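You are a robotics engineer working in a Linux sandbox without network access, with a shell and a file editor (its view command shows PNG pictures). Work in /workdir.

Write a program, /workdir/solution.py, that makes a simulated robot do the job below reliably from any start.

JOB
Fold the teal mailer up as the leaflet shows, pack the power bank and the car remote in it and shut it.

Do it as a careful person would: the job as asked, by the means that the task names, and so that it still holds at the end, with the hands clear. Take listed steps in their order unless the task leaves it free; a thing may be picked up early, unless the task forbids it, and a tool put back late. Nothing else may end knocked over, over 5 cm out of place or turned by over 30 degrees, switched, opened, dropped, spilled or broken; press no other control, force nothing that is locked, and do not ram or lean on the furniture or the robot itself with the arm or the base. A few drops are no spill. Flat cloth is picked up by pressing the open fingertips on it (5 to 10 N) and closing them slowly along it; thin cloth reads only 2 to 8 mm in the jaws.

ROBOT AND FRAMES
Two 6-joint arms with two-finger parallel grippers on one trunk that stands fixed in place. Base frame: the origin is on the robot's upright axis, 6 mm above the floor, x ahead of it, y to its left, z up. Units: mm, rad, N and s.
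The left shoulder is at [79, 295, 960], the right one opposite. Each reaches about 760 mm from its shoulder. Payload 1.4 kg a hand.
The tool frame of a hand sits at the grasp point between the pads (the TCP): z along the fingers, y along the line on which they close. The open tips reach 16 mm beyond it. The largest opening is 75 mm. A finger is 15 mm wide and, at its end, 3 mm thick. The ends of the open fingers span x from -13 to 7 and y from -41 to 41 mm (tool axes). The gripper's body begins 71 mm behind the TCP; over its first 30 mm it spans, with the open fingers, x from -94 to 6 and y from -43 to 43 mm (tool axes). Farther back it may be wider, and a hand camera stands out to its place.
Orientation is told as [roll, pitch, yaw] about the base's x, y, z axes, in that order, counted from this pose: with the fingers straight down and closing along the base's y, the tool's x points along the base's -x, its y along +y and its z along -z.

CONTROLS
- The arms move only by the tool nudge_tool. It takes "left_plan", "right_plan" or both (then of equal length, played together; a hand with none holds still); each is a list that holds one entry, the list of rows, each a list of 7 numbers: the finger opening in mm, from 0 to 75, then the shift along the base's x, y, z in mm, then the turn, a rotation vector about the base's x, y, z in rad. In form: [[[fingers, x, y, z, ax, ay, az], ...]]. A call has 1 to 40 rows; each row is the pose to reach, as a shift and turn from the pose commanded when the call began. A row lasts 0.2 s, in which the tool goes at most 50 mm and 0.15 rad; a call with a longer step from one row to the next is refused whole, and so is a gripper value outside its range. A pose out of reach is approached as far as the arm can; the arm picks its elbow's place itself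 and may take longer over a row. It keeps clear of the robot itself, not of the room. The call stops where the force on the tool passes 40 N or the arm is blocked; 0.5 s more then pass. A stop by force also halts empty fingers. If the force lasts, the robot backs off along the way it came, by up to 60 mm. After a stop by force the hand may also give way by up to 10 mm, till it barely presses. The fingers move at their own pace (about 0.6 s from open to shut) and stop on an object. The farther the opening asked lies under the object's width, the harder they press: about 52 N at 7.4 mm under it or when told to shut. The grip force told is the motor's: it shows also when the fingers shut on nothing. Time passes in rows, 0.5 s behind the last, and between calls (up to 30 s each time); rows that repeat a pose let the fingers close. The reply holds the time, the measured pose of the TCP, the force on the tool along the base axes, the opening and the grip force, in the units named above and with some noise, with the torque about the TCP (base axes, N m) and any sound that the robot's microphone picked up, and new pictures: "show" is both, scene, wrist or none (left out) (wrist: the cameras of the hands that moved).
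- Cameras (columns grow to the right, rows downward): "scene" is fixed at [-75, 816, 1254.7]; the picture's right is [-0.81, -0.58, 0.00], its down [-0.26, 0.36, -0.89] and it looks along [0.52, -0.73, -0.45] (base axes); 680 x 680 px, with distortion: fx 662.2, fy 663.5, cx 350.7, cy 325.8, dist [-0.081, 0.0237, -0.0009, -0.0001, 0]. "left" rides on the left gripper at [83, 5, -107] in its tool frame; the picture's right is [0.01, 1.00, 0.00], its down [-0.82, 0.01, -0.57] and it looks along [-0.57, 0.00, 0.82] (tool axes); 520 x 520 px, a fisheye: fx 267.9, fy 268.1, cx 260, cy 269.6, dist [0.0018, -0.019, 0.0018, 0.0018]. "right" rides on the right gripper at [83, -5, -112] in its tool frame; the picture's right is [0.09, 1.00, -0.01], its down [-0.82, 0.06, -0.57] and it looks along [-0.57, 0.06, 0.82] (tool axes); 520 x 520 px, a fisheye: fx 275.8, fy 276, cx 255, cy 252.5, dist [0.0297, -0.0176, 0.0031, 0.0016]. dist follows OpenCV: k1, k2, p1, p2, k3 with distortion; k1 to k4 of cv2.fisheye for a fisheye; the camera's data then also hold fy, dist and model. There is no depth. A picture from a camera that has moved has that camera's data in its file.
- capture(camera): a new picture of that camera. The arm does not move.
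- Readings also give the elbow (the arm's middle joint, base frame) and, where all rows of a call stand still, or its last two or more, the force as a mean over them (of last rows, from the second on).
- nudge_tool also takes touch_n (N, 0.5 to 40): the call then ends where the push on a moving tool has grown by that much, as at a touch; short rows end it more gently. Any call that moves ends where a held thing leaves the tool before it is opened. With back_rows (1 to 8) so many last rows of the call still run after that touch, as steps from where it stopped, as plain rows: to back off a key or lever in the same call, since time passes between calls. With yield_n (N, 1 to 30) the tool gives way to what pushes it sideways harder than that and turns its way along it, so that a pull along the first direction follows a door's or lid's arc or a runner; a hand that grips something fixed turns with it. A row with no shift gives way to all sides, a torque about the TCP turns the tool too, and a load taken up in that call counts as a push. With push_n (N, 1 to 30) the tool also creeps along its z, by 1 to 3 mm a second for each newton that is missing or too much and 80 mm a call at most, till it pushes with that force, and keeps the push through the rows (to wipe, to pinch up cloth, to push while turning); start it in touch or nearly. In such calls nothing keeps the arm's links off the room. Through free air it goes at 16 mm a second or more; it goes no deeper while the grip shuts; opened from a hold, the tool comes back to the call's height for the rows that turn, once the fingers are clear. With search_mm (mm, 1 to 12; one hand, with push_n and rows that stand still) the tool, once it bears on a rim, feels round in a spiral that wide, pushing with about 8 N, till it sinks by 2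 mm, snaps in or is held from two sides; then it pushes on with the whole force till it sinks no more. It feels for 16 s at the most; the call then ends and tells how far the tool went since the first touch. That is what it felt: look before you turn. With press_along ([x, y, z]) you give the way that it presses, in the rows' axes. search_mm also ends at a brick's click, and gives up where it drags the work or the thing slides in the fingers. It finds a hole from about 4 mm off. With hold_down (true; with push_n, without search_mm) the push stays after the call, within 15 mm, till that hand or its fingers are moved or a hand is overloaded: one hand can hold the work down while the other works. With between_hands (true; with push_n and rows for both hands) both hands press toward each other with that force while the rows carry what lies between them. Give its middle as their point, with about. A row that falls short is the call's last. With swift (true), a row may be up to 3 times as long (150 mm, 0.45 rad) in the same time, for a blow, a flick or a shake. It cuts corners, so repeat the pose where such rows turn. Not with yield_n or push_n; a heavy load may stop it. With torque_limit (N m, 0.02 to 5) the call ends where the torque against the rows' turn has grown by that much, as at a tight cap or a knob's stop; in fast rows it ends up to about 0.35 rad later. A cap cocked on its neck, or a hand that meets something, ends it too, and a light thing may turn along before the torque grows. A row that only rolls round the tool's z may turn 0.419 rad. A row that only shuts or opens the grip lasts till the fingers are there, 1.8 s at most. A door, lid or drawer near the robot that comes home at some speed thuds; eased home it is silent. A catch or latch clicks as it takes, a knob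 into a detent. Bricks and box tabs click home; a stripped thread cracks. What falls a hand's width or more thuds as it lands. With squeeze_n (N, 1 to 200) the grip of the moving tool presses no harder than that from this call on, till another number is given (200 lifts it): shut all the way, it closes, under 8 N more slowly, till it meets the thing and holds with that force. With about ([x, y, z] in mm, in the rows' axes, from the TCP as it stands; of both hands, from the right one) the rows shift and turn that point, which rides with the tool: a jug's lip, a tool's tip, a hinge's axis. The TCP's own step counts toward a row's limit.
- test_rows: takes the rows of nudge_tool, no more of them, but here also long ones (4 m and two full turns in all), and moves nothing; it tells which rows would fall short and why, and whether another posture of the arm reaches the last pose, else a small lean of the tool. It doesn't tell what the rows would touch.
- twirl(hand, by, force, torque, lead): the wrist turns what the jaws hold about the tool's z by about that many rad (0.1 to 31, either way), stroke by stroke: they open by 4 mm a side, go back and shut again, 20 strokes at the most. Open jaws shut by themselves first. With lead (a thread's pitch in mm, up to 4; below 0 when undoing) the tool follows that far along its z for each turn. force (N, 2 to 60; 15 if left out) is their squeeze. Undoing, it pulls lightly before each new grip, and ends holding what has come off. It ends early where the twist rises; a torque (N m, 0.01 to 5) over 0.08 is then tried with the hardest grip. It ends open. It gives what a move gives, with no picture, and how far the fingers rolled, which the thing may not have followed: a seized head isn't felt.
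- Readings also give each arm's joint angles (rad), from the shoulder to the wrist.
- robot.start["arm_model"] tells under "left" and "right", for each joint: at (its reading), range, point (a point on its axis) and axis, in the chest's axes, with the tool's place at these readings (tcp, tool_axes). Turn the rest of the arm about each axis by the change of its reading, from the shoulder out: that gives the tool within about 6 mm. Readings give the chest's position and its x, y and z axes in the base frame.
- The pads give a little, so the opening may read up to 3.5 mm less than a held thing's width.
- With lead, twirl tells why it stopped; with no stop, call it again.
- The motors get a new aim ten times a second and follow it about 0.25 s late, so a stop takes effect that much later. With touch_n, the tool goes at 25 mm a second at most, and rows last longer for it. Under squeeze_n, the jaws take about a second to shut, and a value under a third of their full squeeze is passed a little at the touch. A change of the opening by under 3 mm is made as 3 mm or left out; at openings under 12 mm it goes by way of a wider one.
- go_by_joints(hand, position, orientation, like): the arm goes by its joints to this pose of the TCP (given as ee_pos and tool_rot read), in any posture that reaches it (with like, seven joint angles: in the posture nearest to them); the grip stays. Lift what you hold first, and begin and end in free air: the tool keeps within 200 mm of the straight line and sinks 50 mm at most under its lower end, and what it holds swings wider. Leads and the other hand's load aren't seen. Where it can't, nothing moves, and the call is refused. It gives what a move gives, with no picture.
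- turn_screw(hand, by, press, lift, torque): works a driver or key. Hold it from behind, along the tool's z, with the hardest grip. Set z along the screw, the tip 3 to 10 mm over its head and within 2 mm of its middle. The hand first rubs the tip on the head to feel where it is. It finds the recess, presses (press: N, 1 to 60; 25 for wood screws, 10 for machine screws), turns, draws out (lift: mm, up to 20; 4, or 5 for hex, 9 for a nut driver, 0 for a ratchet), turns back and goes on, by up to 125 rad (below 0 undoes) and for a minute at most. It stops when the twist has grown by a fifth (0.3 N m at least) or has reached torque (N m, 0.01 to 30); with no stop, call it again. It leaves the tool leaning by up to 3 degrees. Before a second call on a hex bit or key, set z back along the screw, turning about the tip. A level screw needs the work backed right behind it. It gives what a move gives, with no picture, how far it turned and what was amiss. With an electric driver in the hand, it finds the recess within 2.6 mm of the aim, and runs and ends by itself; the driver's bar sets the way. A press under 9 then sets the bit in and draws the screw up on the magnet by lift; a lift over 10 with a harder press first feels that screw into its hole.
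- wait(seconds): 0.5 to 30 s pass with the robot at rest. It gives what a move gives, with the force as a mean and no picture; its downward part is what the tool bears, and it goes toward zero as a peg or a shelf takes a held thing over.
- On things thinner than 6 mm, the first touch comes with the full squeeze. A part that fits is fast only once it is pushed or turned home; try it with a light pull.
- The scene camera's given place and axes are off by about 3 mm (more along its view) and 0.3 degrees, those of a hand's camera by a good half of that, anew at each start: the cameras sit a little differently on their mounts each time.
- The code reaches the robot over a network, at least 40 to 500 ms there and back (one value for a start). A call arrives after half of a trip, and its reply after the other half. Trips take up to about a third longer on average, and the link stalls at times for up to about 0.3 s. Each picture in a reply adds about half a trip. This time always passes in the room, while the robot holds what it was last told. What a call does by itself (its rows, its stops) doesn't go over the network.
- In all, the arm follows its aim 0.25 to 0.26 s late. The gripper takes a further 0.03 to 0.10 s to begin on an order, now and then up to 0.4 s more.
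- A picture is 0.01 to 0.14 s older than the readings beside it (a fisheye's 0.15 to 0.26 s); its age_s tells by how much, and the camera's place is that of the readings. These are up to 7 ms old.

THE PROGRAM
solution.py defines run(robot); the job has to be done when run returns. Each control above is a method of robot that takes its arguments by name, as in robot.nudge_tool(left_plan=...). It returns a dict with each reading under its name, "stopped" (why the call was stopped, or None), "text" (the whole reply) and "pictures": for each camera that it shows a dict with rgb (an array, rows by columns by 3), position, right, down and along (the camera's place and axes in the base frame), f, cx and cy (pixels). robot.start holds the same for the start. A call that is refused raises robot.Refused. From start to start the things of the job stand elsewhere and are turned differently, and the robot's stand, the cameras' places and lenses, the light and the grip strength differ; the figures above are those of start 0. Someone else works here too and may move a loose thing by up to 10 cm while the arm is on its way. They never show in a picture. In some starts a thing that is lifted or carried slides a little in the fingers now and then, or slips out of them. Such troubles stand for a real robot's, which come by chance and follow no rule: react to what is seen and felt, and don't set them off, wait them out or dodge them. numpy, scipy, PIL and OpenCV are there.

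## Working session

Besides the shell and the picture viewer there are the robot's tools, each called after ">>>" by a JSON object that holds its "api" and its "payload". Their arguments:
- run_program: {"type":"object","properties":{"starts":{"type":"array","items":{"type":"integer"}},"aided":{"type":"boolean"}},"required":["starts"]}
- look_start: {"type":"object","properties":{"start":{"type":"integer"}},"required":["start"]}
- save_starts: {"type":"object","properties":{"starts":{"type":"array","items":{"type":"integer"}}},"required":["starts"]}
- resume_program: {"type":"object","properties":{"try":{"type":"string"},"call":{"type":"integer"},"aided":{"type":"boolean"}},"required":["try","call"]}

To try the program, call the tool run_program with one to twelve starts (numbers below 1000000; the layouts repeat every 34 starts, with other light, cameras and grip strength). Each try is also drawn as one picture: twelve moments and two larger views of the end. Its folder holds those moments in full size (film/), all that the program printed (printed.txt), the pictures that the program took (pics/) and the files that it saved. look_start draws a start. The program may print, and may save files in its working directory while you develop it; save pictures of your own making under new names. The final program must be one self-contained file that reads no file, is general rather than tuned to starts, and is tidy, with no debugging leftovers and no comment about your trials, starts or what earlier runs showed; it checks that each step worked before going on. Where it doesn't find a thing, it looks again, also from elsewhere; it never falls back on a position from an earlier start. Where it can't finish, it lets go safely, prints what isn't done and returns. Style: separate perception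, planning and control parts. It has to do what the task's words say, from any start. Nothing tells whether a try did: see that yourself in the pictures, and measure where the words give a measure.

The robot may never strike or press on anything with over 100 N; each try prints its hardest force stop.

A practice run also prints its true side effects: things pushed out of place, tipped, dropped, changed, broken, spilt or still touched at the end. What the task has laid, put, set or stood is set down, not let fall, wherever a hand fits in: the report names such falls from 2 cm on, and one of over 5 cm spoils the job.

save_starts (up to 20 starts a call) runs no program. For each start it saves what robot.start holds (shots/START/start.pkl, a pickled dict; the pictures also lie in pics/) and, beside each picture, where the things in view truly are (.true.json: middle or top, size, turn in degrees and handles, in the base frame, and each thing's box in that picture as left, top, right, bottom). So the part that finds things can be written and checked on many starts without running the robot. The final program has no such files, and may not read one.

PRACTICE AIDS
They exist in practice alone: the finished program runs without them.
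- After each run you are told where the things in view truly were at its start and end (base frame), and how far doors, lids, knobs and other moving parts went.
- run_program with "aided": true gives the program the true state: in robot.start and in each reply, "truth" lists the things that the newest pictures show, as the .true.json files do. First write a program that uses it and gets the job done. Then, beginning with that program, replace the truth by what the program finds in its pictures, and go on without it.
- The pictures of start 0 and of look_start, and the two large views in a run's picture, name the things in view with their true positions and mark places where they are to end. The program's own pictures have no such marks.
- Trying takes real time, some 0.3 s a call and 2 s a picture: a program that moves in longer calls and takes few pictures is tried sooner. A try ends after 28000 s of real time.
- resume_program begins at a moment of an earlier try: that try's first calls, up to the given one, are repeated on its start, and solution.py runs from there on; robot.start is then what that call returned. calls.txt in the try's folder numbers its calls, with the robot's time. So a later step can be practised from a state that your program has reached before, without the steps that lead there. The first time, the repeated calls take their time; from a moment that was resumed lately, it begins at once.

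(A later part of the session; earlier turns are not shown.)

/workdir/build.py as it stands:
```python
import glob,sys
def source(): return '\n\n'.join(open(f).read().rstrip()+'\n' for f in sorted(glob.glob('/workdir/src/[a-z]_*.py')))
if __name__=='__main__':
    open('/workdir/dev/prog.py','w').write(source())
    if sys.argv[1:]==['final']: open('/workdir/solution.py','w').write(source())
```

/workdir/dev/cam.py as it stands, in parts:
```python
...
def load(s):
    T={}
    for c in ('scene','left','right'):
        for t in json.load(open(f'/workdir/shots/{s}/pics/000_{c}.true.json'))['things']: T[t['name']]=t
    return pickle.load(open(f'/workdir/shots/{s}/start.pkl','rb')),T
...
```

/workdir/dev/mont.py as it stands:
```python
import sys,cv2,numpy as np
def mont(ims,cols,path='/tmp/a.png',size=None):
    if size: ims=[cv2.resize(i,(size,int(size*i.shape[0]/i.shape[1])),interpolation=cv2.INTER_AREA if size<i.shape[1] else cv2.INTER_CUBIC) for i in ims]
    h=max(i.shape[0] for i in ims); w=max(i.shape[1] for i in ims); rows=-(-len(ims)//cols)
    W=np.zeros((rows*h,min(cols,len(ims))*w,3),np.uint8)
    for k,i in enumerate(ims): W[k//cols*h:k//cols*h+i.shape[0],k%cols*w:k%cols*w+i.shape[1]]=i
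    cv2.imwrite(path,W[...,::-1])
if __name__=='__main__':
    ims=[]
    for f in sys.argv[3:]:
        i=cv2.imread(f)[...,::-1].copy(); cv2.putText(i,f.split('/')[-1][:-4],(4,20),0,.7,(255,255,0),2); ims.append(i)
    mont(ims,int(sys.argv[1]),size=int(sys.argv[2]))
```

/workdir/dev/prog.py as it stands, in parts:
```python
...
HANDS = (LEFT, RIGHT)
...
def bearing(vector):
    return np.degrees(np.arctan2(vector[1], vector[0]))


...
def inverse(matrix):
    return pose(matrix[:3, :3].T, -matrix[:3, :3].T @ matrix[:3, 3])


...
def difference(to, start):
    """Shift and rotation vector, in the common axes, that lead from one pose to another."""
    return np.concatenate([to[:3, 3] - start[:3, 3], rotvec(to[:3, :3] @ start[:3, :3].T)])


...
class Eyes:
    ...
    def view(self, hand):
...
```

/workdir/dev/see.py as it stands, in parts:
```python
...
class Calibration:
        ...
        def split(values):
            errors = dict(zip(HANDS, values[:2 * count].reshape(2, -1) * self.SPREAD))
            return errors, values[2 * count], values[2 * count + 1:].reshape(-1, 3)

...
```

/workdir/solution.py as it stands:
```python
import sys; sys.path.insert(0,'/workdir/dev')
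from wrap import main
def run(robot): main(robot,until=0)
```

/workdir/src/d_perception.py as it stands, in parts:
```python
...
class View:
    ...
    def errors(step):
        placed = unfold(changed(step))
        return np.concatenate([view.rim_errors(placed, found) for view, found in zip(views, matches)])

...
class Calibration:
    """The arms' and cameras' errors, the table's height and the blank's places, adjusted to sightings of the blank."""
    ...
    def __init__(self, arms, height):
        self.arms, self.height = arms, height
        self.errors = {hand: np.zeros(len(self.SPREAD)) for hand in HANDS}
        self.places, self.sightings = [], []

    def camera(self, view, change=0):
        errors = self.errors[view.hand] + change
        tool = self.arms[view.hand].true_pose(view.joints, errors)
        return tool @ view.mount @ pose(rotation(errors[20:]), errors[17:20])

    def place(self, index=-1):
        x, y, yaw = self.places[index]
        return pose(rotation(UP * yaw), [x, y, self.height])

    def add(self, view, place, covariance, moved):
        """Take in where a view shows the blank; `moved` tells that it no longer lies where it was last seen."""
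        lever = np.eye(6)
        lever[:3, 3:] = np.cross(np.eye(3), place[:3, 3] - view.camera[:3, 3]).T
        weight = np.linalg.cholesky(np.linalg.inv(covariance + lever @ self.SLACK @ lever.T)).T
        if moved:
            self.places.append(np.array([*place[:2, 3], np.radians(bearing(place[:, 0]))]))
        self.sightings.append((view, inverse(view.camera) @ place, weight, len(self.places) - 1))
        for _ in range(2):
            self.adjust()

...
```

```bash
cd /workdir && for r in 034 036 049 050 054 057 061 065; do echo "#### $r"; cat runs/${r}_start27/solution.py; done; cat dev/exp60.py
```

```text
#### 034
import sys; sys.path.insert(0,'/workdir/dev')
from dbg import *
from steps import *
def run(robot):
  g=DRig(robot); L,R=HANDS
  try:
    for k in range(3):
      if g.ang.get('fw',0)<13: scoop(g,R,[-25,-110.5,0],-90,180,angles={'front':g.ang.get('fw',0)})
    if g.ang['fw']<13: return
    F=Frame(g.place()); RL=rx(-35)@leaning(180,10); RR=lambda b:rx(b)@leaning(180,5)
    g.run({L:[F.way([0,12,40],RL,tip(0,7),0)],R:[F.way([-25,-130,60],RR(20),tip(),0),F.way([-25,-125,15],RR(48),tip(),0)]},dwell=1)
    an={'front':g.ang.get('fw',20)}; FR=g.sight(R,an); FL=Frame(g.place())
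    g.move(L,FL.way([0,12,8],RL,tip(0,7)),FL.way([0,12,1.5],RL,tip(0,7),force=DOWN*22),speed=6,tag='hold')
    arc=lambda a,b,r=46:FR.way([-25,FRONT-r*cos(a),r*sin(a)],RR(b),tip(3))
    g.move(R,FR.way([-25,-118,6],RR(48),tip(3)),arc(7,48),speed=8,tag='under',show='wrist')
    for a in ((20,48),(40,48),(60,48),(80,48),(100,45),(120,40),(140,35),(155,30),(168,30)): g.move(R,arc(*a),speed=8,tag='arc%d'%a[0],dwell=2)
    g.snap('scene')
    g.move(R,arc(140,35),arc(110,40),arc(80,45),arc(60,45,60),speed=15,tag='off',show='wrist')
    g.move(L,FL.way([0,12,5],RL,tip(0,7)),FL.way([0,12,60],RL,tip(0,7)))
    for k in range(3):
      if g.ang.get('tf',0)<13: scoop(g,L,[0,264,0],90,180,width=52,angles={'front':g.ang['fw']})
  except Halted as e: g.say('HALT',e)
#### 036
import sys; sys.path.insert(0,'/workdir/dev')
from dbg import *
from steps import *
def run(robot):
  g=DRig(robot); L,R=HANDS
  try:
    F=Frame(g.place()); RH=leaning(260,35,10); RP=lambda b:rx(-b)@leaning(180,5); P=np.array([190,0,1.5])
    g.run({R:[F.way([100,-150,100],RH,tip(0,7),0),F.way(P+UP*60,RH,tip(0,7)),F.way(P+UP*15,RH,tip(0,7))],L:[F.way([30,290,60],RP(20),tip(),0),F.way([30,280,15],RP(48),tip(),0)]},dwell=1)
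    g.move(R,F.way(P,RH,tip(0,7)),F.way(P,RH,tip(0,7),force=DOWN*16),speed=6,tag='hold')
    arc=lambda a,b,r=46,n=0:F.way([20,BACK+r*cos(a),r*sin(a)],RP(b),tip(-3),force=n*np.array([0,-sin(a),cos(a)]))
    g.move(L,F.way([30,272,6],RP(48),tip(-3)),F.way([30,253,6],RP(48),tip(-3)),speed=8,tag='under')
    g.move(L,*[arc(*a) for a in ((10,48,196),(25,48,188),(45,45,182),(65,45,170),(85,45,150),(100,45,140),(115,45,135),(135,45,130))],speed=15,tag='long',show='scene')
    for a in ((138,45,90),(140,40,48,3),(150,30,48,6),(160,25,48,10),(165,20,48,14)): g.move(L,arc(*a),speed=8,tag='arc%d'%a[0],dwell=2,show='scene' if a[0] in (140,165) else 'none')
    g.move(L,arc(140,30),arc(110,48),arc(80,48),arc(50,48,60),arc(30,48,130),speed=15,tag='off',show='scene')
  except Halted as e: g.say('HALT',e)
#### 049
import sys; sys.path.insert(0,'/workdir/dev')
from dbg import *
from steps import *
def run(robot):
  g=DRig(robot); L,R=HANDS
  try:
    F=Frame(g.place()); RP=lambda b:rx(-b)@leaning(180,5)
    arc=lambda a,b,r=46,n=0,t=None:F.way([20,BACK+r*cos(a),r*sin(a)],RP(b),tip(-3),force=n*np.array([0,-sin(t or a),cos(t or a)]))
    for a,n in ((165,17),(168,20),(170,23),(170,26)):
      if g.ang['bw']<155: g.move(L,arc(a,15,48,n,155),speed=8,tag='arc%d'%n,dwell=2)
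    g.move(L,arc(140,40,48,2),arc(120,45),arc(100,48),arc(80,48),arc(60,48),arc(30,48,130),speed=15,tag='off')
    rise(g,R); g.move(R,F.way([170,-130,130],leaning(240,30)),home(g,R))
    F=Frame(g.place())
    g.move(L,F.way([-60,170,200],leaning(170,15)),F.way([-80,100,245],leaning(170,25)),F.way([-90,-30,245],leaning(170,30)))
    grip_front(g,F,25)
    y0=g.m['yaw']; c0=np.array(g.m['centre'][:2])
    Fs=[Frame(pose(rz(y0+(-90-y0)*u),[*(c0+(np.array([410,0])-c0)*u),g.z])) for u in np.linspace(0,1,8)]
    g.move(L,*[hold_way(f,25,3) for f in Fs],hold_way(Fs[-1],25,0,force=DOWN*6),turn=.08,tag='turn')
    if 'mock' in os.getcwd(): g.place=lambda:Fs[-1].place
    F=Frame(g.place()); back_ear(g,F); front_ear(g,F)
    g.move(L,hold_way(F,25,0,30),dwell=2); g.move(L,hold_way(F,25,60),home(g,L),tag='off')
    F=Frame(g.place(),-1)
    g.move(R,F.way([-120,-60,150],leaning(200,40)))
    grip_front(g,F,45); back_ear(g,F); front_ear(g,F); right_back(g,F); side_up(g,F,lambda f,force:hold_way(f,45,wall=89,force=force))
  except Halted as e: g.say('HALT',e)
#### 050
import sys; sys.path.insert(0,'/workdir/dev')
from dbg import *
from steps import *
def run(robot):
  g=DRig(robot); L,R=HANDS
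  try:
    F=Frame(g.place(),-1); h=L; G=Frame(g.place())
    S=lambda *a,**k:side_way(F,*a,**k)
    arc=lambda a,r,roll,lean,op=0,n=0:side_way(F,88+r*cos(a)+3*sin(a),r*sin(a)-3*cos(a),roll,op,n*np.array([-sin(a),0,cos(a)]),lean=lean)
    g.move(h,arc(97,70,35,35,0,3),speed=10,tag='more')
    g.move(h,arc(75,90,40,35),arc(55,92,45,25),arc(30,95,48,15),arc(22,140,48,15),F.way([220,110,65],leaning(-14,50,-90)),tag='rest')
    right_back(g,F)
    g.move(h,F.way([220,85,65],leaning(-14,50,-90)),arc(22,140,48,15),arc(30,95,48,15))
    g.move(h,arc(55,92,45,25,0,1),arc(75,90,40,35,0,1.5),arc(90,90,35,35,0,2),speed=15,tag='up')
    for w in ((86,76,35,10,[-5,0,-1]),(78,70,35,20,[-6,0,-4]),(73,64,35,28,[-4,0,-8]),(72,59,35,28,[-2,0,-11]),(72,56,35,28,[0,0,-13]),(66,50,28,32,[1,0,-8]),(64,38,15,30,[1,0,-5]),(68,30,0,24,[0,0,-3]),(74,26,-4,19,None),(79,22,-4,14,None),(81,18,-4,10,[0,0,-5]),(81,12,-2,7,[0,0,-15])):
        g.move(h,S(*w),speed=6,tag=str(w[:2]),dwell=1)
    g.move(h,S(68,20,-5,34),tag='open',dwell=3)
  except Halted as e: g.say('HALT',e)
#### 054
import sys; sys.path.insert(0,'/workdir/dev')
from dbg import *
from steps import *
def run(robot):
  g=DRig(robot); L,R=HANDS
  try:
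    G=Frame(g.place()); S=lambda *a,**k:side_way(G,*a,**k)
    def go(*w,**k):
      g.move(R,S(*w,**k),speed=6,dwell=1); a=g.ang; r=g.reply; o,t,i=a['row'],a['rwt'],a['riw']
      g.say(g.n,w[:4],G.locate(g.true_pose(R),tip(r['right_opening']/2+1.5,4)).round(),'o%.1f/%.0f Fz%.0f'%(r['right_opening'],r['right_grip_force'],r['right_force'][2]),o,t,i,'tab x%.1f z%.1f'%(88.3+58*cos(o)+6.9*cos(o+t)+59*cos(o+t+i),58*sin(o)+6.9*sin(o+t)+59*sin(o+t+i)))
    g.move(R,S(78,26,0,14),squeeze_n=4)
    go(79,26,0,10,jaws=0); go(79,26,0,10,jaws=0)
    for z,f in ((24,4),(20,7),(16,9)): go(79,z,0,10,[0,0,-f],jaws=0)
    go(78,12,0,12,[0,0,-4],jaws=20); go(74,14,0,20); go(74,14,0,20)
    top_press(g,G)
  except Halted as e: g.say('HALT',e)
#### 057
import sys; sys.path.insert(0,'/workdir/dev')
from dbg import *
from steps import *
def run(robot):
  g=DRig(robot); L,R=HANDS
  try:
    F=Frame(g.place(),-1); S=lambda *a,**k:side_way(F,*a,**k)
    g.move(L,S(74,24,0,22),dwell=2); g.move(L,S(70,70,0,30,y=-30),S(150,110,30,30,y=-30),S(280,130,0,30,y=-30),tag='lout')
    E=(90+35+2)/2
    pack(g,'car remote',E); pack(g,'power bank',E); g.snap(L)
    for t in g.reply.get('truth',[]):
      if 'inside' in t['name']: g.say(t)
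    flaps(g)
    G=Frame(g.place()); K=lambda x,op,jaws=None:G.way([x,56+op/8,106+(-45-x)*.2],leaning(180,75),tip(op/2+1.5),op if jaws is None else jaws)
    g.move(L,K(-120,35),K(-90,35)); g.move(L,K(-45,35),K(-45,20),speed=12,tag='fork'); g.move(L,K(-45,8,0),dwell=5,squeeze_n=25,tag='pinch')
    g.move(L,K(-45,35),dwell=2,squeeze_n=200); g.move(L,K(-90,35),K(-150,35),tag='loff'); g.snap(L,R)
  except Halted as e: g.say('HALT',e)
#### 061
import sys; sys.path.insert(0,'/workdir/dev')
from dbg import *
from steps import *
def run(robot):
  g=DRig(robot); L,R=HANDS
  try:
    for s in (-1,1): set_wing(g,Frame(g.place(),s))
    G=Frame(g.place()); B=lambda *p:G.way(p,leaning(-42,60),opening=0)
    g.move(L,press_way(G,0,0,25,-160),press_way(G,0,0,25),press_way(G,-2,0,3),tag='over')
    for ps in ((0,10,18),(24,30),(38,),(44,)): g.move(L,*[press_way(G,p,back=1.2) for p in ps],speed=8,tag='phi%d'%ps[-1])
    G2=Frame(g.place())
    g.move(R,B(120,-90,150),guide_way(G2,45,60,off=15,s=42),guide_way(G2,45,65,s=42),speed=15,tag='tuck')
    for p,t,n,f,b in ((45,80,2.5,1.5,1.3),(46,95,3.5,1.5,2),(48,112,4.5,1.8,2.8),(58,114,4.5,2.3,2.8),(66,114,4.5,2.6,2.6)): g.run({L:[press_way(G,p,f,back=b)],R:[guide_way(G2,p,t,n,42 if p<60 else 37)]},speed=8,tag='c%d,%d'%(p,t),dwell=1)
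    g.snap(L)
    g.run({L:[press_way(G,70)],R:[B(40,-70,80),B(100,-110,80)]},speed=15,tag='boff')
    for p,n in ((80,5),(88,7),(90,10)): g.move(L,press_way(G,p,n),speed=6,tag='phi%d'%p,dwell=2)
    for n in (16,22): g.move(L,press_way(G,90,n,back=-n/5),speed=6,tag='f%d'%n,dwell=2)
    g.snap(R); g.n+=1; robot.wait(seconds=10)
    for p in (90,85,75,60): g.move(L,press_way(G,p,0),speed=6,tag='back%d'%p,dwell=2)
    g.n+=1; robot.wait(seconds=20); g.move(L,press_way(G,60,0,40,-100),tag='end'); g.say(g.ang)
    g.snap(R)
  except Halted as e: g.say('HALT',e)
#### 065
import sys; sys.path.insert(0,'/workdir/dev')
from dbg import *
from steps import *
def run(robot):
  g=DRig(robot); L,R=HANDS
  try:
    G=Frame(g.place()); W=lambda *a,**k:wedge_way(G,*a,**k)
    g.move(R,G.way([200,-30,90],leaning(-10,65),opening=0))
    g.move(L,W(0,65,0,op=50,off=25,x=-170,rel=0),W(0,65,0,op=50,off=20,rel=0),W(-2,68,0,op=50,rel=0),tag='over')
    for p,t,n,op in ((0,85,4,48),(2,105,6,42),(5,124,8,None)): g.move(L,W(p,t,n,0,op),speed=8,dwell=1,tag='t%d'%t)
    g.snap(R)
    for p in (15,28,42,55,68): g.move(L,W(p,124),speed=8,tag='p%d'%p)
    g.snap(R)
    if g.ang['tf']<106: return
    g.move(L,shut_way(G,70,35,45,3,d=80,x=0),shut_way(G,74,0,70,3,d=80,x=0),speed=8,tag='open')
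    for p,n in ((80,6),(88,7),(90,12),(90,22)): g.move(L,shut_way(G,p,0,70,n,d=80,x=0),speed=6,tag='phi%d'%p,dwell=2)
    for p in (90,85,75,60): g.move(L,shut_way(G,p,0,70,d=80,x=0),speed=6,tag='back%d'%p,dwell=2)
    g.snap(R)
  except Halted as e: g.say('HALT',e)
import sys; sys.path.insert(0,'/workdir/dev')
from dbg import *
from steps import *
def run(robot):
  g=DRig(robot); L,R=HANDS
  try:
    G=Frame(g.place()); g.move(R,fold_way(G,40),fold_way(G,40,x=170))
    wing(g,G,155)
    F=Frame(g.place(),-1); K=lambda *a:fork_way(F,*a)
    g.move(R,K(-120,35),K(-90,35)); g.move(R,K(-45,35),K(-45,20),speed=12,tag='fork'); g.move(R,K(-45,8,0),dwell=5,tag='pinch')
    g.move(L,lid_way(G,op=30),dwell=2); g.move(L,lid_way(G,90),tag='loff'); F=Frame(g.place(),-1)
    wing(g,F,168,30)
    g.move(R,K(-45,35),dwell=2); g.move(R,K(-90,35),K(-150,35),tag='roff')
    for s in (-1,1): set_wing(g,Frame(g.place(),s))
    G=Frame(g.place()); B=lambda *p:G.way(p,leaning(-42,60),opening=0)
    g.move(L,press_way(G,0,0,25,-160),press_way(G,0,0,25),press_way(G,-2,0,3),tag='over')
    for ps in ((0,10,18),(24,30),(38,),(48,)): g.move(L,*[press_way(G,p) for p in ps],speed=8,tag='phi%d'%ps[-1])
    g.snap(R); G2=Frame(g.place())
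    g.move(R,guide_way(G2,48,95,off=30),guide_way(G2,48,95),speed=15,tag='tuck')
    for p,t in ((50,118),(58,118),(68,115)): g.run({L:[press_way(G,p,back=2)],R:[guide_way(G2,p,t,2)]},speed=8,tag='c%d,%d'%(p,t),dwell=1)
    g.snap(L)
    g.run({L:[press_way(G,70)],R:[B(40,-70,80),B(100,-110,80)]},speed=15,tag='boff')
    for p,n in ((80,4),(88,5),(90,10),(90,18),(90,25)): g.move(L,press_way(G,p,n),speed=6,tag='phi%d'%p,dwell=2)
    g.snap(R)
    for p in (90,85,75,60): g.move(L,press_way(G,p,0),speed=6,tag='back%d'%p,dwell=2)
    g.snap(R)
  except Halted as e: g.say('HALT',e)
```

View /workdir/start0/pics/000_scene.png

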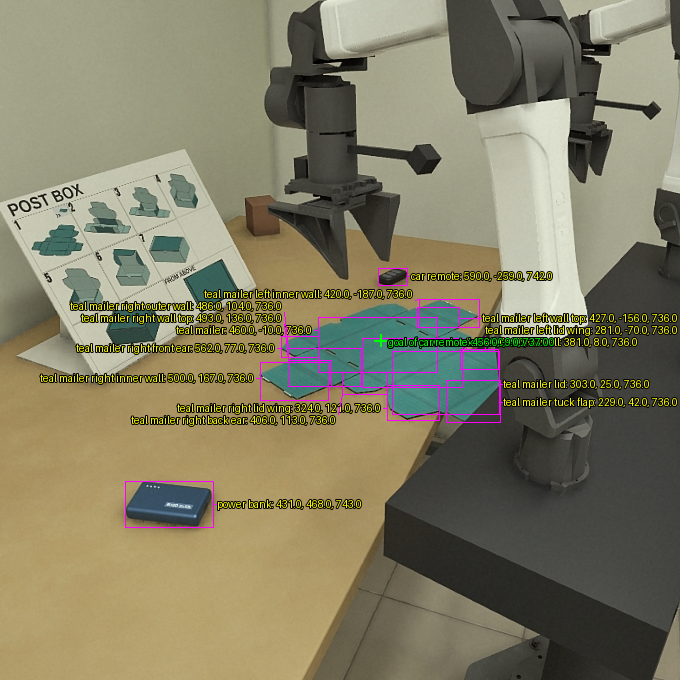

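```bash
cd /workdir && cat summ.py dev/cam.py dev/mock.py; python3 summ.py; nproc; free -g; cat shots/0/pics/000_scene.true.json | head -c 3000
```

```text
import json,glob,pickle
for s in range(34):
    T={}
    for c in ('scene','left','right'):
        for t in json.load(open(f'shots/{s}/pics/000_{c}.true.json'))['things']: T[t['name']]=t
    d=pickle.load(open(f'shots/{s}/start.pkl','rb'))
    o=[]
    for n,t in T.items():
        if 'size' in t and 'centre' in t: o.append(f"{n[:12]} {[int(v) for v in t['centre']]} {[int(v) for v in t['size']]} {int(t['yaw'])}")
    print(s,' | '.join(sorted(o,reverse=True)), d['pictures']['scene']['position'].round())
import numpy as np, cv2, json, pickle
def project(pic,P):
    P=np.asarray(P,float); d=P-np.asarray(pic['position'])
    x=d@np.asarray(pic['right']); y=d@np.asarray(pic['down']); z=d@np.asarray(pic['along'])
    k=pic['dist']
    if pic['model']=='fisheye':
        r=np.hypot(x,y); t=np.arctan2(r,z); t2=t*t
        s=t*(1+t2*(k[0]+t2*(k[1]+t2*(k[2]+t2*k[3]))))/np.maximum(r,1e-9)
        u=x*s; v=y*s
    else:
        z=np.maximum(z,1e-6);a=x/z;b=y/z;r2=a*a+b*b
        g=1+r2*(k[0]+r2*(k[1]+r2*k[4]))
        u=a*g+2*k[2]*a*b+k[3]*(r2+2*a*a); v=b*g+k[2]*(r2+2*b*b)+2*k[3]*a*b
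    return np.stack([u*pic['f']+pic['cx'],v*pic['fy']+pic['cy']],-1)
def load(s):
    T={}
    for c in ('scene','left','right'):
        for t in json.load(open(f'/workdir/shots/{s}/pics/000_{c}.true.json'))['things']: T[t['name']]=t
    return pickle.load(open(f'/workdir/shots/{s}/start.pkl','rb')),T
def rect(pic,c,yaw,z,xr=(-240,240),yr=(-140,290),res=0.4):
    X,Y=np.meshgrid(np.arange(xr[0],xr[1],res),np.arange(yr[1],yr[0],-res))
    ca,sa=np.cos(yaw),np.sin(yaw)
    P=np.stack([c[0]+ca*X-sa*Y,c[1]+sa*X+ca*Y,np.full_like(X,z)],-1)
    uv=project(pic,P).astype(np.float32)
    return cv2.remap(pic['rgb'],uv[...,0],uv[...,1],cv2.INTER_CUBIC)
def ray(pic,uv):
    K=np.array([[pic['f'],0,pic['cx']],[0,pic['fy'],pic['cy']],[0,0,1.]]); uv=np.array(uv,float).reshape(-1,1,2)
    n=(cv2.fisheye.undistortPoints if pic['model']=='fisheye' else cv2.undistortPoints)(uv,K,np.array(pic['dist'],float))[:,0]
    return np.c_[n,np.ones(len(n))]@np.array([pic['right'],pic['down'],pic['along']])
def atz(pic,uv,z):
    d=ray(pic,uv); return pic['position']+d*((z-pic['position'][2])/d[:,2:])
"""python dev/mock.py START [x y yaw]: kinematic dry run of solution.py"""
import sys,os,runpy; sys.path.insert(0,'/workdir/dev')
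from ctl import *
import cam
from scipy.spatial.transform import Rotation as Rot
class Mock:
    class Refused(Exception): pass
    def __init__(s,n,at=None):
        d,T=cam.load(n); s.start=dict(d); 
        if at: T['teal mailer']['centre'][:2]=at[:2]; T['teal mailer']['yaw']=at[2]
        s.start['truth']=list(T.values()); s.r=dict(s.start); s.g=Rig(s); s.q={h:s.g.joints(h) for h in HANDS}; s.P=dict(s.g.ordered); s.trace=[]
    def nudge_tool(s,**k):
        s.r=r=dict(s.r); r['stopped']=None; A=dict(s.P); hs=[h for h in HANDS if h+'_plan' in k]
        for i in range(len(k[hs[0]+'_plan'][0])):
            for h in hs:
                row=k[h+'_plan'][0][i]; G=displaced(A[h],np.array(row[1:])); d=difference(G,s.P[h])
                assert np.linalg.norm(d[:3])<=50 and np.linalg.norm(d[3:])<=.15 and 0<=row[0]<=75
                q=s.g.arms[h].solve(G,s.q[h]); L=s.g.arms[h].limits
                if q is None or (q<L[:,0]).any() or (q>L[:,1]).any(): print('MOCK: row out of reach',h,G[:3,3].round(),q if q is None else q.round(2))
                if q is not None: s.q[h]=q
                s.P[h]=G; r[h+'_ee_pos']=G[:3,3].tolist(); r[h+'_tool_rot']=Rot.from_matrix(G[:3,:3]@leaning(180).T).as_euler('xyz').tolist()
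                r[h+'_joint angles']=np.insert(s.q[h],2,0).tolist(); r[h+'_opening']=max(row[0],62) if k.get('squeeze_n',200)<15 and row[0]>20 else row[0]
            r['time']+=.2; s.trace.append((dict(s.P),{h:r[h+'_opening'] for h in HANDS},dict(s.q)))
        r['time']+=.7; return r
    def capture(s,camera): return dict(s.r)
    def wait(s,seconds): return dict(s.r)
    def test_rows(s,**k): return dict(text='')
if __name__=='__main__':
    import glob,pickle
    e=None; a=sys.argv[1]
    if ':' in a:
        d=glob.glob('/workdir/runs/%03d_*'%int(a.split(':')[0]))[0]; n=int(d.split('start')[-1]); e=[e for e in pickle.load(open(d+'/state.pkl','rb')) if e[3]==int(a.split(':')[1])][0]
    else: n=int(a)
    os.makedirs('/tmp/mock_start%d'%n,exist_ok=True); os.chdir('/tmp/mock_start%d'%n)
    at=list(map(float,sys.argv[2:]))
    if e and len(e)>4 and not at: at=[*e[4]['centre'][:2],e[4]['yaw']]
    m=Mock(n,at)
    if e:
        m.P=dict(e[1])
        for h in HANDS: m.q[h]=m.g.arms[h].solve(m.P[h],m.q[h])
        m.start=m.nudge_tool(**{h+'_plan':[[[e[2][h],0,0,0,0,0,0]]] for h in HANDS}); m.start['time']=0
    runpy.run_path('/workdir/solution.py')['run'](m)
    print('mock ok, %.0f s'%m.r['time'],[l.strip() for l in open('log.txt') if 'HALT' in l],[l[:20] for l in open('log.txt')][-2:])
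0 teal mailer [460, -10, 736] [176, 105, 3] 77 | power bank [431, 468, 743] [87, 51, 17] -153 | car remote [590, -259, 742] [67, 33, 16] 85 [ -75.  816. 1255.]
1 teal mailer [518, -56, 743] [176, 105, 3] 158 | power bank [342, -346, 750] [90, 53, 16] -149 | car remote [591, 182, 750] [72, 36, 17] -10 [ 567.  911. 1249.]
2 teal mailer [487, 46, 742] [176, 105, 3] 160 | power bank [560, 312, 749] [89, 52, 16] -114 | car remote [600, -445, 749] [75, 38, 17] 50 [  45. -850. 1132.]
3 teal mailer [375, -70, 751] [176, 105, 3] -84 | power bank [441, -447, 757] [93, 54, 16] -145 | car remote [339, 217, 757] [68, 34, 15] -136 [ 260.  744. 1195.]
4 teal mailer [397, -94, 741] [176, 105, 3] -35 | power bank [497, -446, 747] [97, 57, 16] -175 | car remote [377, 178, 747] [68, 34, 15] -160 [ 156.  170. 1794.]
5 teal mailer [406, 21, 742] [176, 105, 3] -59 | power bank [459, -326, 748] [89, 52, 16] -155 | car remote [280, 311, 748] [75, 38, 16] 70 [ -42.  821. 1054.]
6 teal mailer [436, 122, 741] [176, 105, 3] -62 | power bank [446, -158, 748] [94, 55, 17] 70 | car remote [319, 436, 747] [76, 38, 16] 101 [ -91.  857. 1166.]
7 teal mailer [289, -32, 747] [176, 105, 3] -98 | power bank [430, 204, 754] [85, 50, 16] 85 | car remote [296, -424, 754] [68, 34, 17] -146 [  58.  698. 1204.]
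8 teal mailer [445, -78, 734] [176, 105, 3] 140 | power bank [525, 120, 740] [95, 56, 16] 105 | car remote [231, -407, 740] [73, 36, 15] -144 [ 113. 1270. 1099.]
9 teal mailer [463, 13, 751] [176, 105, 3] -24 | power bank [389, 336, 758] [98, 57, 16] 144 | car remote [431, -344, 757] [76, 38, 15] 91 [-148.  742. 1123.]
10 teal mailer [449, 126, 743] [176, 105, 3] -61 | power bank [436, 426, 750] [87, 51, 17] -3 | car remote [549, -157, 749] [70, 35, 15] 153 [-231.  650. 1218.]
11 teal mailer [402, 40, 742] [176, 105, 3] 158 | power bank [374, -301, 748] [86, 50, 15] -148 | car remote [405, 512, 749] [76, 38, 17] 1 [-526.  437. 1262.]
12 teal mailer [392, 65, 743] [176, 105, 3] -2 | power bank [265, -281, 750] [85, 50, 17] 162 | car remote [344, 495, 749] [73, 37, 16] -21 [ 310. 1025. 1176.]
13 teal mailer [456, -25, 737] [176, 105, 3] -51 | power bank [532, -329, 744] [88, 52, 16] 23 | car remote [450, 233, 744] [76, 38, 16] -4 [  19. -664. 1276.]
14 teal mailer [444, 14, 745] [176, 105, 3] -102 | power bank [296, -270, 751] [99, 58, 16] -100 | car remote [466, 353, 752] [71, 36, 17] 82 [-419. 1468. 1410.]
15 teal mailer [307, 205, 735] [176, 105, 3] 155 | power bank [358, 375, 742] [96, 56, 16] -124 | car remote [547, -147, 742] [74, 37, 17] -63 [  54.  787. 1192.]
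16 teal mailer [490, 34, 748] [176, 105, 3] 46 | power bank [471, -195, 754] [98, 58, 16] 57 | car remote [646, 318, 755] [67, 33, 17] -163 [ 338.  860. 1134.]
17 teal mailer [460, 21, 743] [176, 105, 3] -62 | power bank [403, -304, 751] [96, 56, 17] -73 | car remote [359, 314, 750] [69, 35, 17] 103 [  67.  894. 1052.]
18 teal mailer [469, 135, 741] [176, 105, 3] -122 | power bank [492, -294, 747] [99, 58, 16] 32 | car remote [536, 402, 748] [68, 34, 17] 82 [-483.  996. 1265.]
19 teal mailer [393, 123, 746] [176, 105, 3] -116 | power bank [560, -249, 753] [96, 56, 17] -36 | car remote [273, 292, 753] [67, 33, 16] -99 [-283. 1009. 1187.]
20 teal mailer [365, 151, 735] [176, 105, 3] -105 | power bank [423, -146, 742] [99, 58, 17] -139 | car remote [358, 444, 742] [77, 38, 17] -146 [ 409. -640. 1235.]
21 teal mailer [461, -30, 748] [176, 105, 3] -82 | power bank [620, 270, 755] [97, 57, 16] -110 | car remote [635, -188, 755] [73, 36, 17] 14 [ 132. 1260. 1135.]
22 teal mailer [383, -29, 732] [176, 105, 3] -91 | power bank [547, -272, 738] [92, 54, 15] 104 | car remote [282, 168, 739] [73, 36, 16] 119 [ 407. -312. 1762.]
23 teal mailer [483, 145, 732] [176, 105, 3] 169 | power bank [454, 348, 739] [87, 51, 17] 74 | car remote [379, -298, 739] [75, 37, 16] -83 [-450. 1042. 1288.]
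24 teal mailer [358, -118, 735] [176, 105, 3] 114 | power bank [349, -383, 741] [93, 54, 16] 38 | car remote [441, 245, 742] [77, 39, 17] -68 [-111. -752. 1250.]
25 teal mailer [489, -101, 733] [176, 105, 3] -60 | power bank [421, 354, 740] [89, 52, 16] 137 | car remote [502, -339, 740] [77, 38, 17] 106 [ 251.  899. 1130.]
26 teal mailer [490, 155, 751] [176, 105, 3] 39 | power bank [665, -206, 758] [94, 55, 17] 52 | car remote [368, 492, 757] [75, 38, 15] 138 [-159.  784. 1126.]
27 teal mailer [452, -17, 734] [176, 105, 3] -91 | power bank [521, 287, 740] [90, 53, 16] -98 | car remote [495, -349, 741] [70, 35, 17] -1 [ 259.  793. 1171.]
28 teal mailer [516, 54, 746] [176, 105, 3] 47 | power bank [457, 319, 752] [88, 52, 15] 37 | car remote [655, -404, 753] [73, 36, 16] 133 [ 538. -357. 1814.]
29 teal mailer [476, 67, 749] [176, 105, 3] 152 | power bank [437, 336, 755] [90, 53, 16] -125 | car remote [357, -288, 756] [77, 39, 17] 155 [ 216.  999. 1081.]
30 teal mailer [313, 40, 737] [176, 105, 3] -96 | power bank [409, -264, 743] [95, 56, 16] -106 | car remote [449, 328, 743] [69, 34, 15] -91 [ -98.  852. 1248.]
31 teal mailer [395, 73, 750] [176, 105, 3] -41 | power bank [298, 537, 757] [89, 52, 16] 26 | car remote [407, -184, 757] [73, 37, 16] 139 [ 324. 1114. 1198.]
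32 teal mailer [319, -45, 746] [176, 105, 3] -87 | power bank [333, -458, 753] [97, 57, 16] 61 | car remote [396, 190, 753] [72, 36, 16] -18 [ 560.  753. 1146.]
33 teal mailer [483, 67, 740] [176, 105, 3] -147 | power bank [441, 305, 746] [87, 51, 16] 73 | car remote [449, -358, 747] [73, 36, 16] -71 [ 620.  872. 1202.]
2
               total        used        free      shared  buff/cache   available
Mem:               3           0           3           0           0           3
Swap:              0           0           0
{"time_s": 0.0, "things": [{"name": "teal mailer", "centre": [460.0, -10.0, 736.0], "size": [176.0, 105.0, 3.0], "yaw": 77.0, "tilt": 0, "foot_top_z": [734.0, 737.0], "box": [318, 317, 437, 372]}, {"name": "power bank", "centre": [431.0, 468.0, 743.0], "size": [87.0, 51.0, 17.0], "yaw": -153.0, "tilt": 0, "foot_top_z": [734.0, 752.0], "box": [125, 481, 213, 527]}, {"name": "teal mailer inside", "top": [456.0, -9.0, 737.0], "size": [132.0, 78.0], "yaw": 77.0}, {"name": "car remote", "centre": [590.0, -259.0, 742.0], "size": [67.0, 33.0, 16.0], "yaw": 85.0, "tilt": 0, "foot_top_z": [734.0, 750.0], "box": [378, 268, 407, 285]}, {"name": "teal mailer right lid wing", "centre": [324.0, 121.0, 736.0], "handles": [[318.0, 143.0, 736.0]], "moves": "turns", "axis": [0.98, -0.22, 0.0], "pivot": [321.0, 100.0, 736.0], "now": 0.0, "shut_open": [90.0, 0.0], "box": [387, 385, 439, 420]}, {"name": "teal mailer right back ear", "centre": [406.0, 113.0, 736.0], "handles": [[414.0, 129.0, 736.0]], "moves": "turns", "axis": [0.98, -0.22, 0.0], "pivot": [399.0, 91.0, 736.0], "now": 0.0, "shut_open": [90.0, 0.0], "box": [342, 372, 387, 394]}, {"name": "teal mailer right inner wall", "centre": [500.0, 167.0, 736.0], "handles": [[505.0, 187.0, 736.0]], "moves": "turns", "axis":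 [0.98, -0.22, 0.0], "pivot": [494.0, 139.0, 736.0], "now": 0.0, "shut_open": [90.0, 0.0], "box": [260, 362, 328, 400]}, {"name": "teal mailer right wall top", "centre": [493.0, 136.0, 736.0], "moves": "turns", "axis": [0.98, -0.22, 0.0], "pivot": [493.0, 132.0, 736.0], "now": 0.0, "shut_open": [90.0, 0.0], "box": [288, 360, 331, 386]}, {"name": "teal mailer right outer wall", "centre": [486.0, 104.0, 736.0], "moves": "turns", "axis": [0.98, -0.22, 0.0], "pivot": [480.0, 76.0, 736.0], "now": -0.0, "shut_open": [90.0, 0.0], "box": [288, 348, 361, 386]}, {"name": "teal mailer lid", "centre": [303.0, 25.0, 736.0], "moves": "turns", "axis": [0.22, 0.98, 0.0], "pivot": [353.0, 14.0, 736.0], "now": -0.0, "shut_open": [90.0, 0.0], "box": [392, 351, 499, 414]}, {"name": "teal mailer tuck flap", "centre": [229.0, 42.0, 736.0], "handles": [[211.0, 46.0, 736.0]], "moves": "turns", "axis": [0.22, 0.98, 0.0], "pivot": [253.0, 36.0, 736.0], "now": -0.0, "shut_open": [90.0, 0.0], "box": [446, 380, 500, 422]}, {"name": "teal mailer back wall", "centre": [381.0, 8.0, 736.0], "moves": "turns", "axis": [0.22, 0.98, 0.0], "pivot": [409.0, 1.0, 736.0], "now": -0.0, "shut_open": [90.0, 0.0], "box": [362, 338, 462, 387]}, {"name": "teal mailer right front ear", "centre": [562.0, 77.0, 736.0], "handles": [[562.0, 95.0, 736.0]], "moves": "turns", "axis": [0.98, -0.22, 0.0], "pivot": [559.0, 54.0, 736.0], "now": -0.0, "shut_open": [90.0, 0.0], "box": [281, 336, 318, 357]}, {"name": "teal mailer left inner wall", "centre": [420.0, -187.0, 736.0], "handles": [[416.0, -208.0, 736.0]], "moves": "turns", "axis": [-0.98, 0.22, 0.0], "pivot": [427.0, -160.0, 736.0], "now": 0.0, "shut_open": [90.0, 0.0], "box": [419, 299, 479, 32
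```

```bash
cd /workdir && python3 build.py && python3 dev/t7.py runs/067_start28 runs/068_start{1,19,22,30,31} | grep runs
```

```text
runs/067_start28 36 [array([521.5,  56.3,  47.2])] 745.8 [516.0, 54.0, 746.0] 47.0
runs/068_start1 37 [array([526.4, -49.1, 159.4])] 742.3 [518.0, -56.0, 743.0] 158.0
runs/068_start19 38 [array([ 402.5,  112.9, -116.6]), array([ 378.7,  127.6, -115.8])] 745.2 [393.0, 123.0, 746.0] -116.0
runs/068_start22 35 [array([401.4, -30.1, -91.2]), array([375.7, -27.5, -90.6])] 733.3 [383.0, -29.0, 732.0] -91.0
runs/068_start30 32 [array([309.3,  42.6, -95.9])] 738.6 [313.0, 40.0, 737.0] -96.0
runs/068_start31 35 [array([392.8,  74.4, -40.8])] 752.0 [395.0, 73.0, 750.0] -41.0
```

View /tmp/a.png

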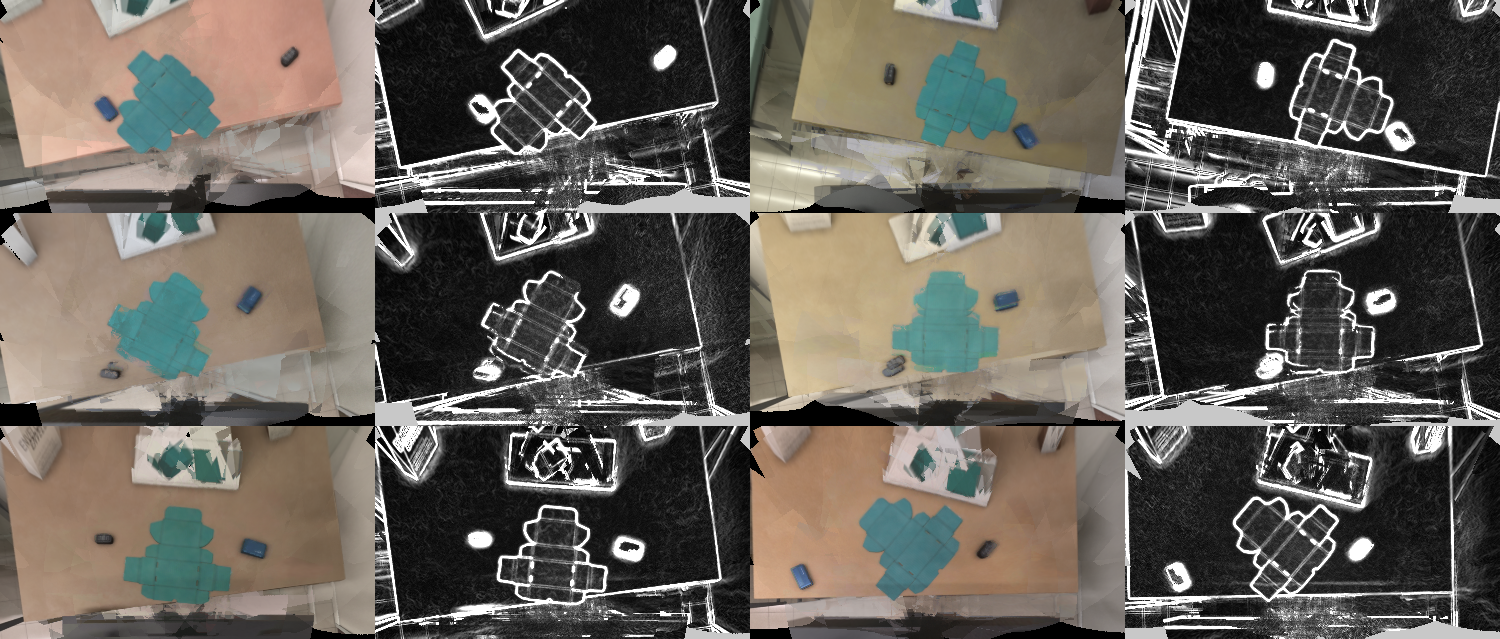

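```bash
cd /workdir && python3 - <<'EOF'
import re
p='src/d_perception.py'; s=open(p).read()
a=s.index("    def add(self, view, place, covariance, moved):")
s=s[:a]+'''    def add(self, view, place, covariance, touched):
        """Take in where a view shows the blank. It gets a new place if it was touched or the old one does not fit."""
        lever = np.eye(6)
        lever[:3, 3:] = np.cross(np.eye(3), place[:3, 3] - view.camera[:3, 3]).T
        weight = np.linalg.cholesky(np.linalg.inv(covariance + lever @ self.SLACK @ lever.T)).T
        sighting = view, inverse(view.camera) @ place, weight
        if touched or self.surprise(sighting) > 80:
            self.places.append(np.array([*place[:2, 3], np.radians(bearing(place[:, 0]))]))
        self.sightings.append((*sighting, len(self.places) - 1))
        for _ in range(2):
            self.adjust()

    def linearised(self, view, seen, weight, index):
        """A sighting's weighted misfit, and its derivatives by all that is adjusted."""
        count = len(self.SPREAD)
        misfit, *varied = (difference(self.camera(view, change) @ seen, self.place(index))
                           for change in [0, *np.diag(self.SPREAD) * 1e-3])
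        jacobian = np.zeros((6, 2 * count + 1 + 3 * len(self.places)))
        jacobian[:, HANDS.index(view.hand) * count + np.arange(count)] = (varied - misfit).T * 1e3
        jacobian[[2, 0, 1, 5], 2 * count + np.array([0, 3 * index + 1, 3 * index + 2, 3 * index + 3])] = -1
        return weight @ misfit, weight @ jacobian

    def surprise(self, sighting):
        """By how much a sighting's squared misfit would fall if the blank had been moved."""
        misfit, jacobian = self.linearised(*sighting, len(self.places) - 1)
        still, free = jacobian @ self.covariance @ jacobian.T + np.eye(6), jacobian[:, -3:] * [100, 100, 1]
        return misfit @ (np.linalg.inv(still) - np.linalg.inv(still + free @ free.T)) @ misfit

    def adjust(self):
        count = 2 * len(self.SPREAD)
        pull = -np.concatenate([self.errors[hand] / self.SPREAD for hand in HANDS] + [np.zeros(1 + 3 * len(self.places))])
        information = np.diag(np.where(np.arange(len(pull)) < count, 1, 1e-6))
        for sighting in self.sightings:
            misfit, jacobian = self.linearised(*sighting)
            weighted = jacobian.T / np.sqrt(1 + (misfit / 2) ** 2)
            information += weighted @ jacobian
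            pull -= weighted @ misfit
        self.covariance = np.linalg.inv(information)
        step = self.covariance @ pull
        for hand, change in zip(HANDS, step[:count].reshape(2, -1)):
            self.errors[hand] = self.arms[hand].errors = self.errors[hand] + change * self.SPREAD
        self.height += step[count]
        self.places = list(self.places + step[count + 1:].reshape(-1, 3))
'''
s=s.replace("        self.places, self.sightings = [], []\n","        self.places, self.sightings, self.covariance = [], [], None\n")
open(p,'w').write(s)
EOF
python3 build.py; cat > dev/t10.py <<'EOF'
import sys; sys.path.insert(0,'/workdir/dev')
from wrap import *
for d in sys.argv[1:]:
    job,_,_,ang,things=pickle.load(open(glob.glob(d+'/state_1_*')[0],'rb')); O=job.eyes.calibration
    C=Calibration(job.rig.arms,740.); out=[]
    for v,s,w,i in O.sightings:
        if C.places: out.append(C.surprise((v,s,w)))
        else: p=C.camera(v)@s; C.places.append(np.array([*p[:2,3],np.radians(bearing(p[:,0]))]))
        C.sightings.append((v,s,w,0)); C.adjust(); C.adjust()
    print(d,np.array(out).round().astype(int),C.places,C.height)
    for v in job.views: v.camera=C.camera(v)
    pickle.dump((job.views,C.place(),things),open('/tmp/sv%s.pkl'%d.split('start')[1],'wb'))
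EOF
time python3 dev/t10.py runs/067_start28 runs/068_start{1,19,22,30,31}; cat dev/t9.py
```

```text
runs/067_start28 [ 0  1  1  4  3  1  1  2  2  7  2  0  6  4 30  2  3  1  1  3  0  4  1  0  2  3  4  1  1  8  7  0  0  3  1] [array([521.5,  56.3,   0.8])] 745.750039443736
runs/068_start1 [ 1  1  2  7  1  1  3  0  5  1  7  3 11  1  1  2  2  5  6  6  1 34 16  0  0  6 22  4  3  3 15  8  0  3  7  3] [array([526.5, -49. ,   2.8])] 742.1790790042464
runs/068_start19 [ 1  3  1  1  4  2  3  1  1  5  8  1  2  5  3  3  1  1  2  4  7  3 16  3  1  0 15 31 31 21 14 18  4  4  1  6  2] [array([394.7, 114.8,  -2. ])] 745.4032441170858
runs/068_start22 [ 0  2 19 15  2  3  4 15  2  5 29  3  5  7 22  9  5  5  5  1  2  0  0  0  1  2  3  0  3  3  2  2  1  2] [array([389.5, -35.2,  -1.6])] 733.1415860091574
runs/068_start30 [ 2  1  1  5  2  0  2  5  0  4  2  3  2  0  1  5  6  2  1  3  0  1 10  2  4  0  5  4  2  3  2] [array([309.3,  42.6,  -1.7])] 738.5813966915915
runs/068_start31 [1 7 1 1 3 5 2 4 2 2 3 2 4 0 6 1 1 1 2 2 3 7 3 1 2 3 0 4 3 0 1 1 1 0] [array([392.8,  74.4,  -0.7])] 752.0595264890732
import sys; sys.path.insert(0,'/workdir/dev')
from wrap import *
from mont import mont
ims=[]
for d in sys.argv[1:]:
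    job,_,_,ang,things=pickle.load(open(glob.glob(d+'/state_1_*')[0],'rb'))
    for n in ('power bank','car remote'):
        c=np.array(things[n]['centre']); print(things[n]['size'],end=' ')
        vs=sorted([v for v in job.views if v.sample(v.clear,v.pixels(c+corners((-40,40),(-40,40),(0,)))).all()],key=lambda v:np.linalg.norm(v.camera[:3,3]-c))
        for v in vs[:3]:
            w=int(130*270/np.linalg.norm(v.camera[:3,3]-c)); raw=cv2.imdecode(v.png,1)
            ims.append(cv2.resize(cv2.getRectSubPix(raw,(w,w),tuple(v.pixels(c))),(250,250),interpolation=cv2.INTER_CUBIC))
mont(ims,6)
real	0m38.517s
user	0m37.344s
sys	0m0.541s
```

```bash
cd /workdir && python3 dev/t9.py runs/067_start28 runs/068_start{1,22,31}
```

```text
[88.0, 52.0, 15.0] [73.0, 36.0, 16.0] [90.0, 53.0, 16.0] [72.0, 36.0, 17.0] [92.0, 54.0, 15.0] [73.0, 36.0, 16.0] [89.0, 52.0, 16.0] [73.0, 37.0, 16.0] 
```

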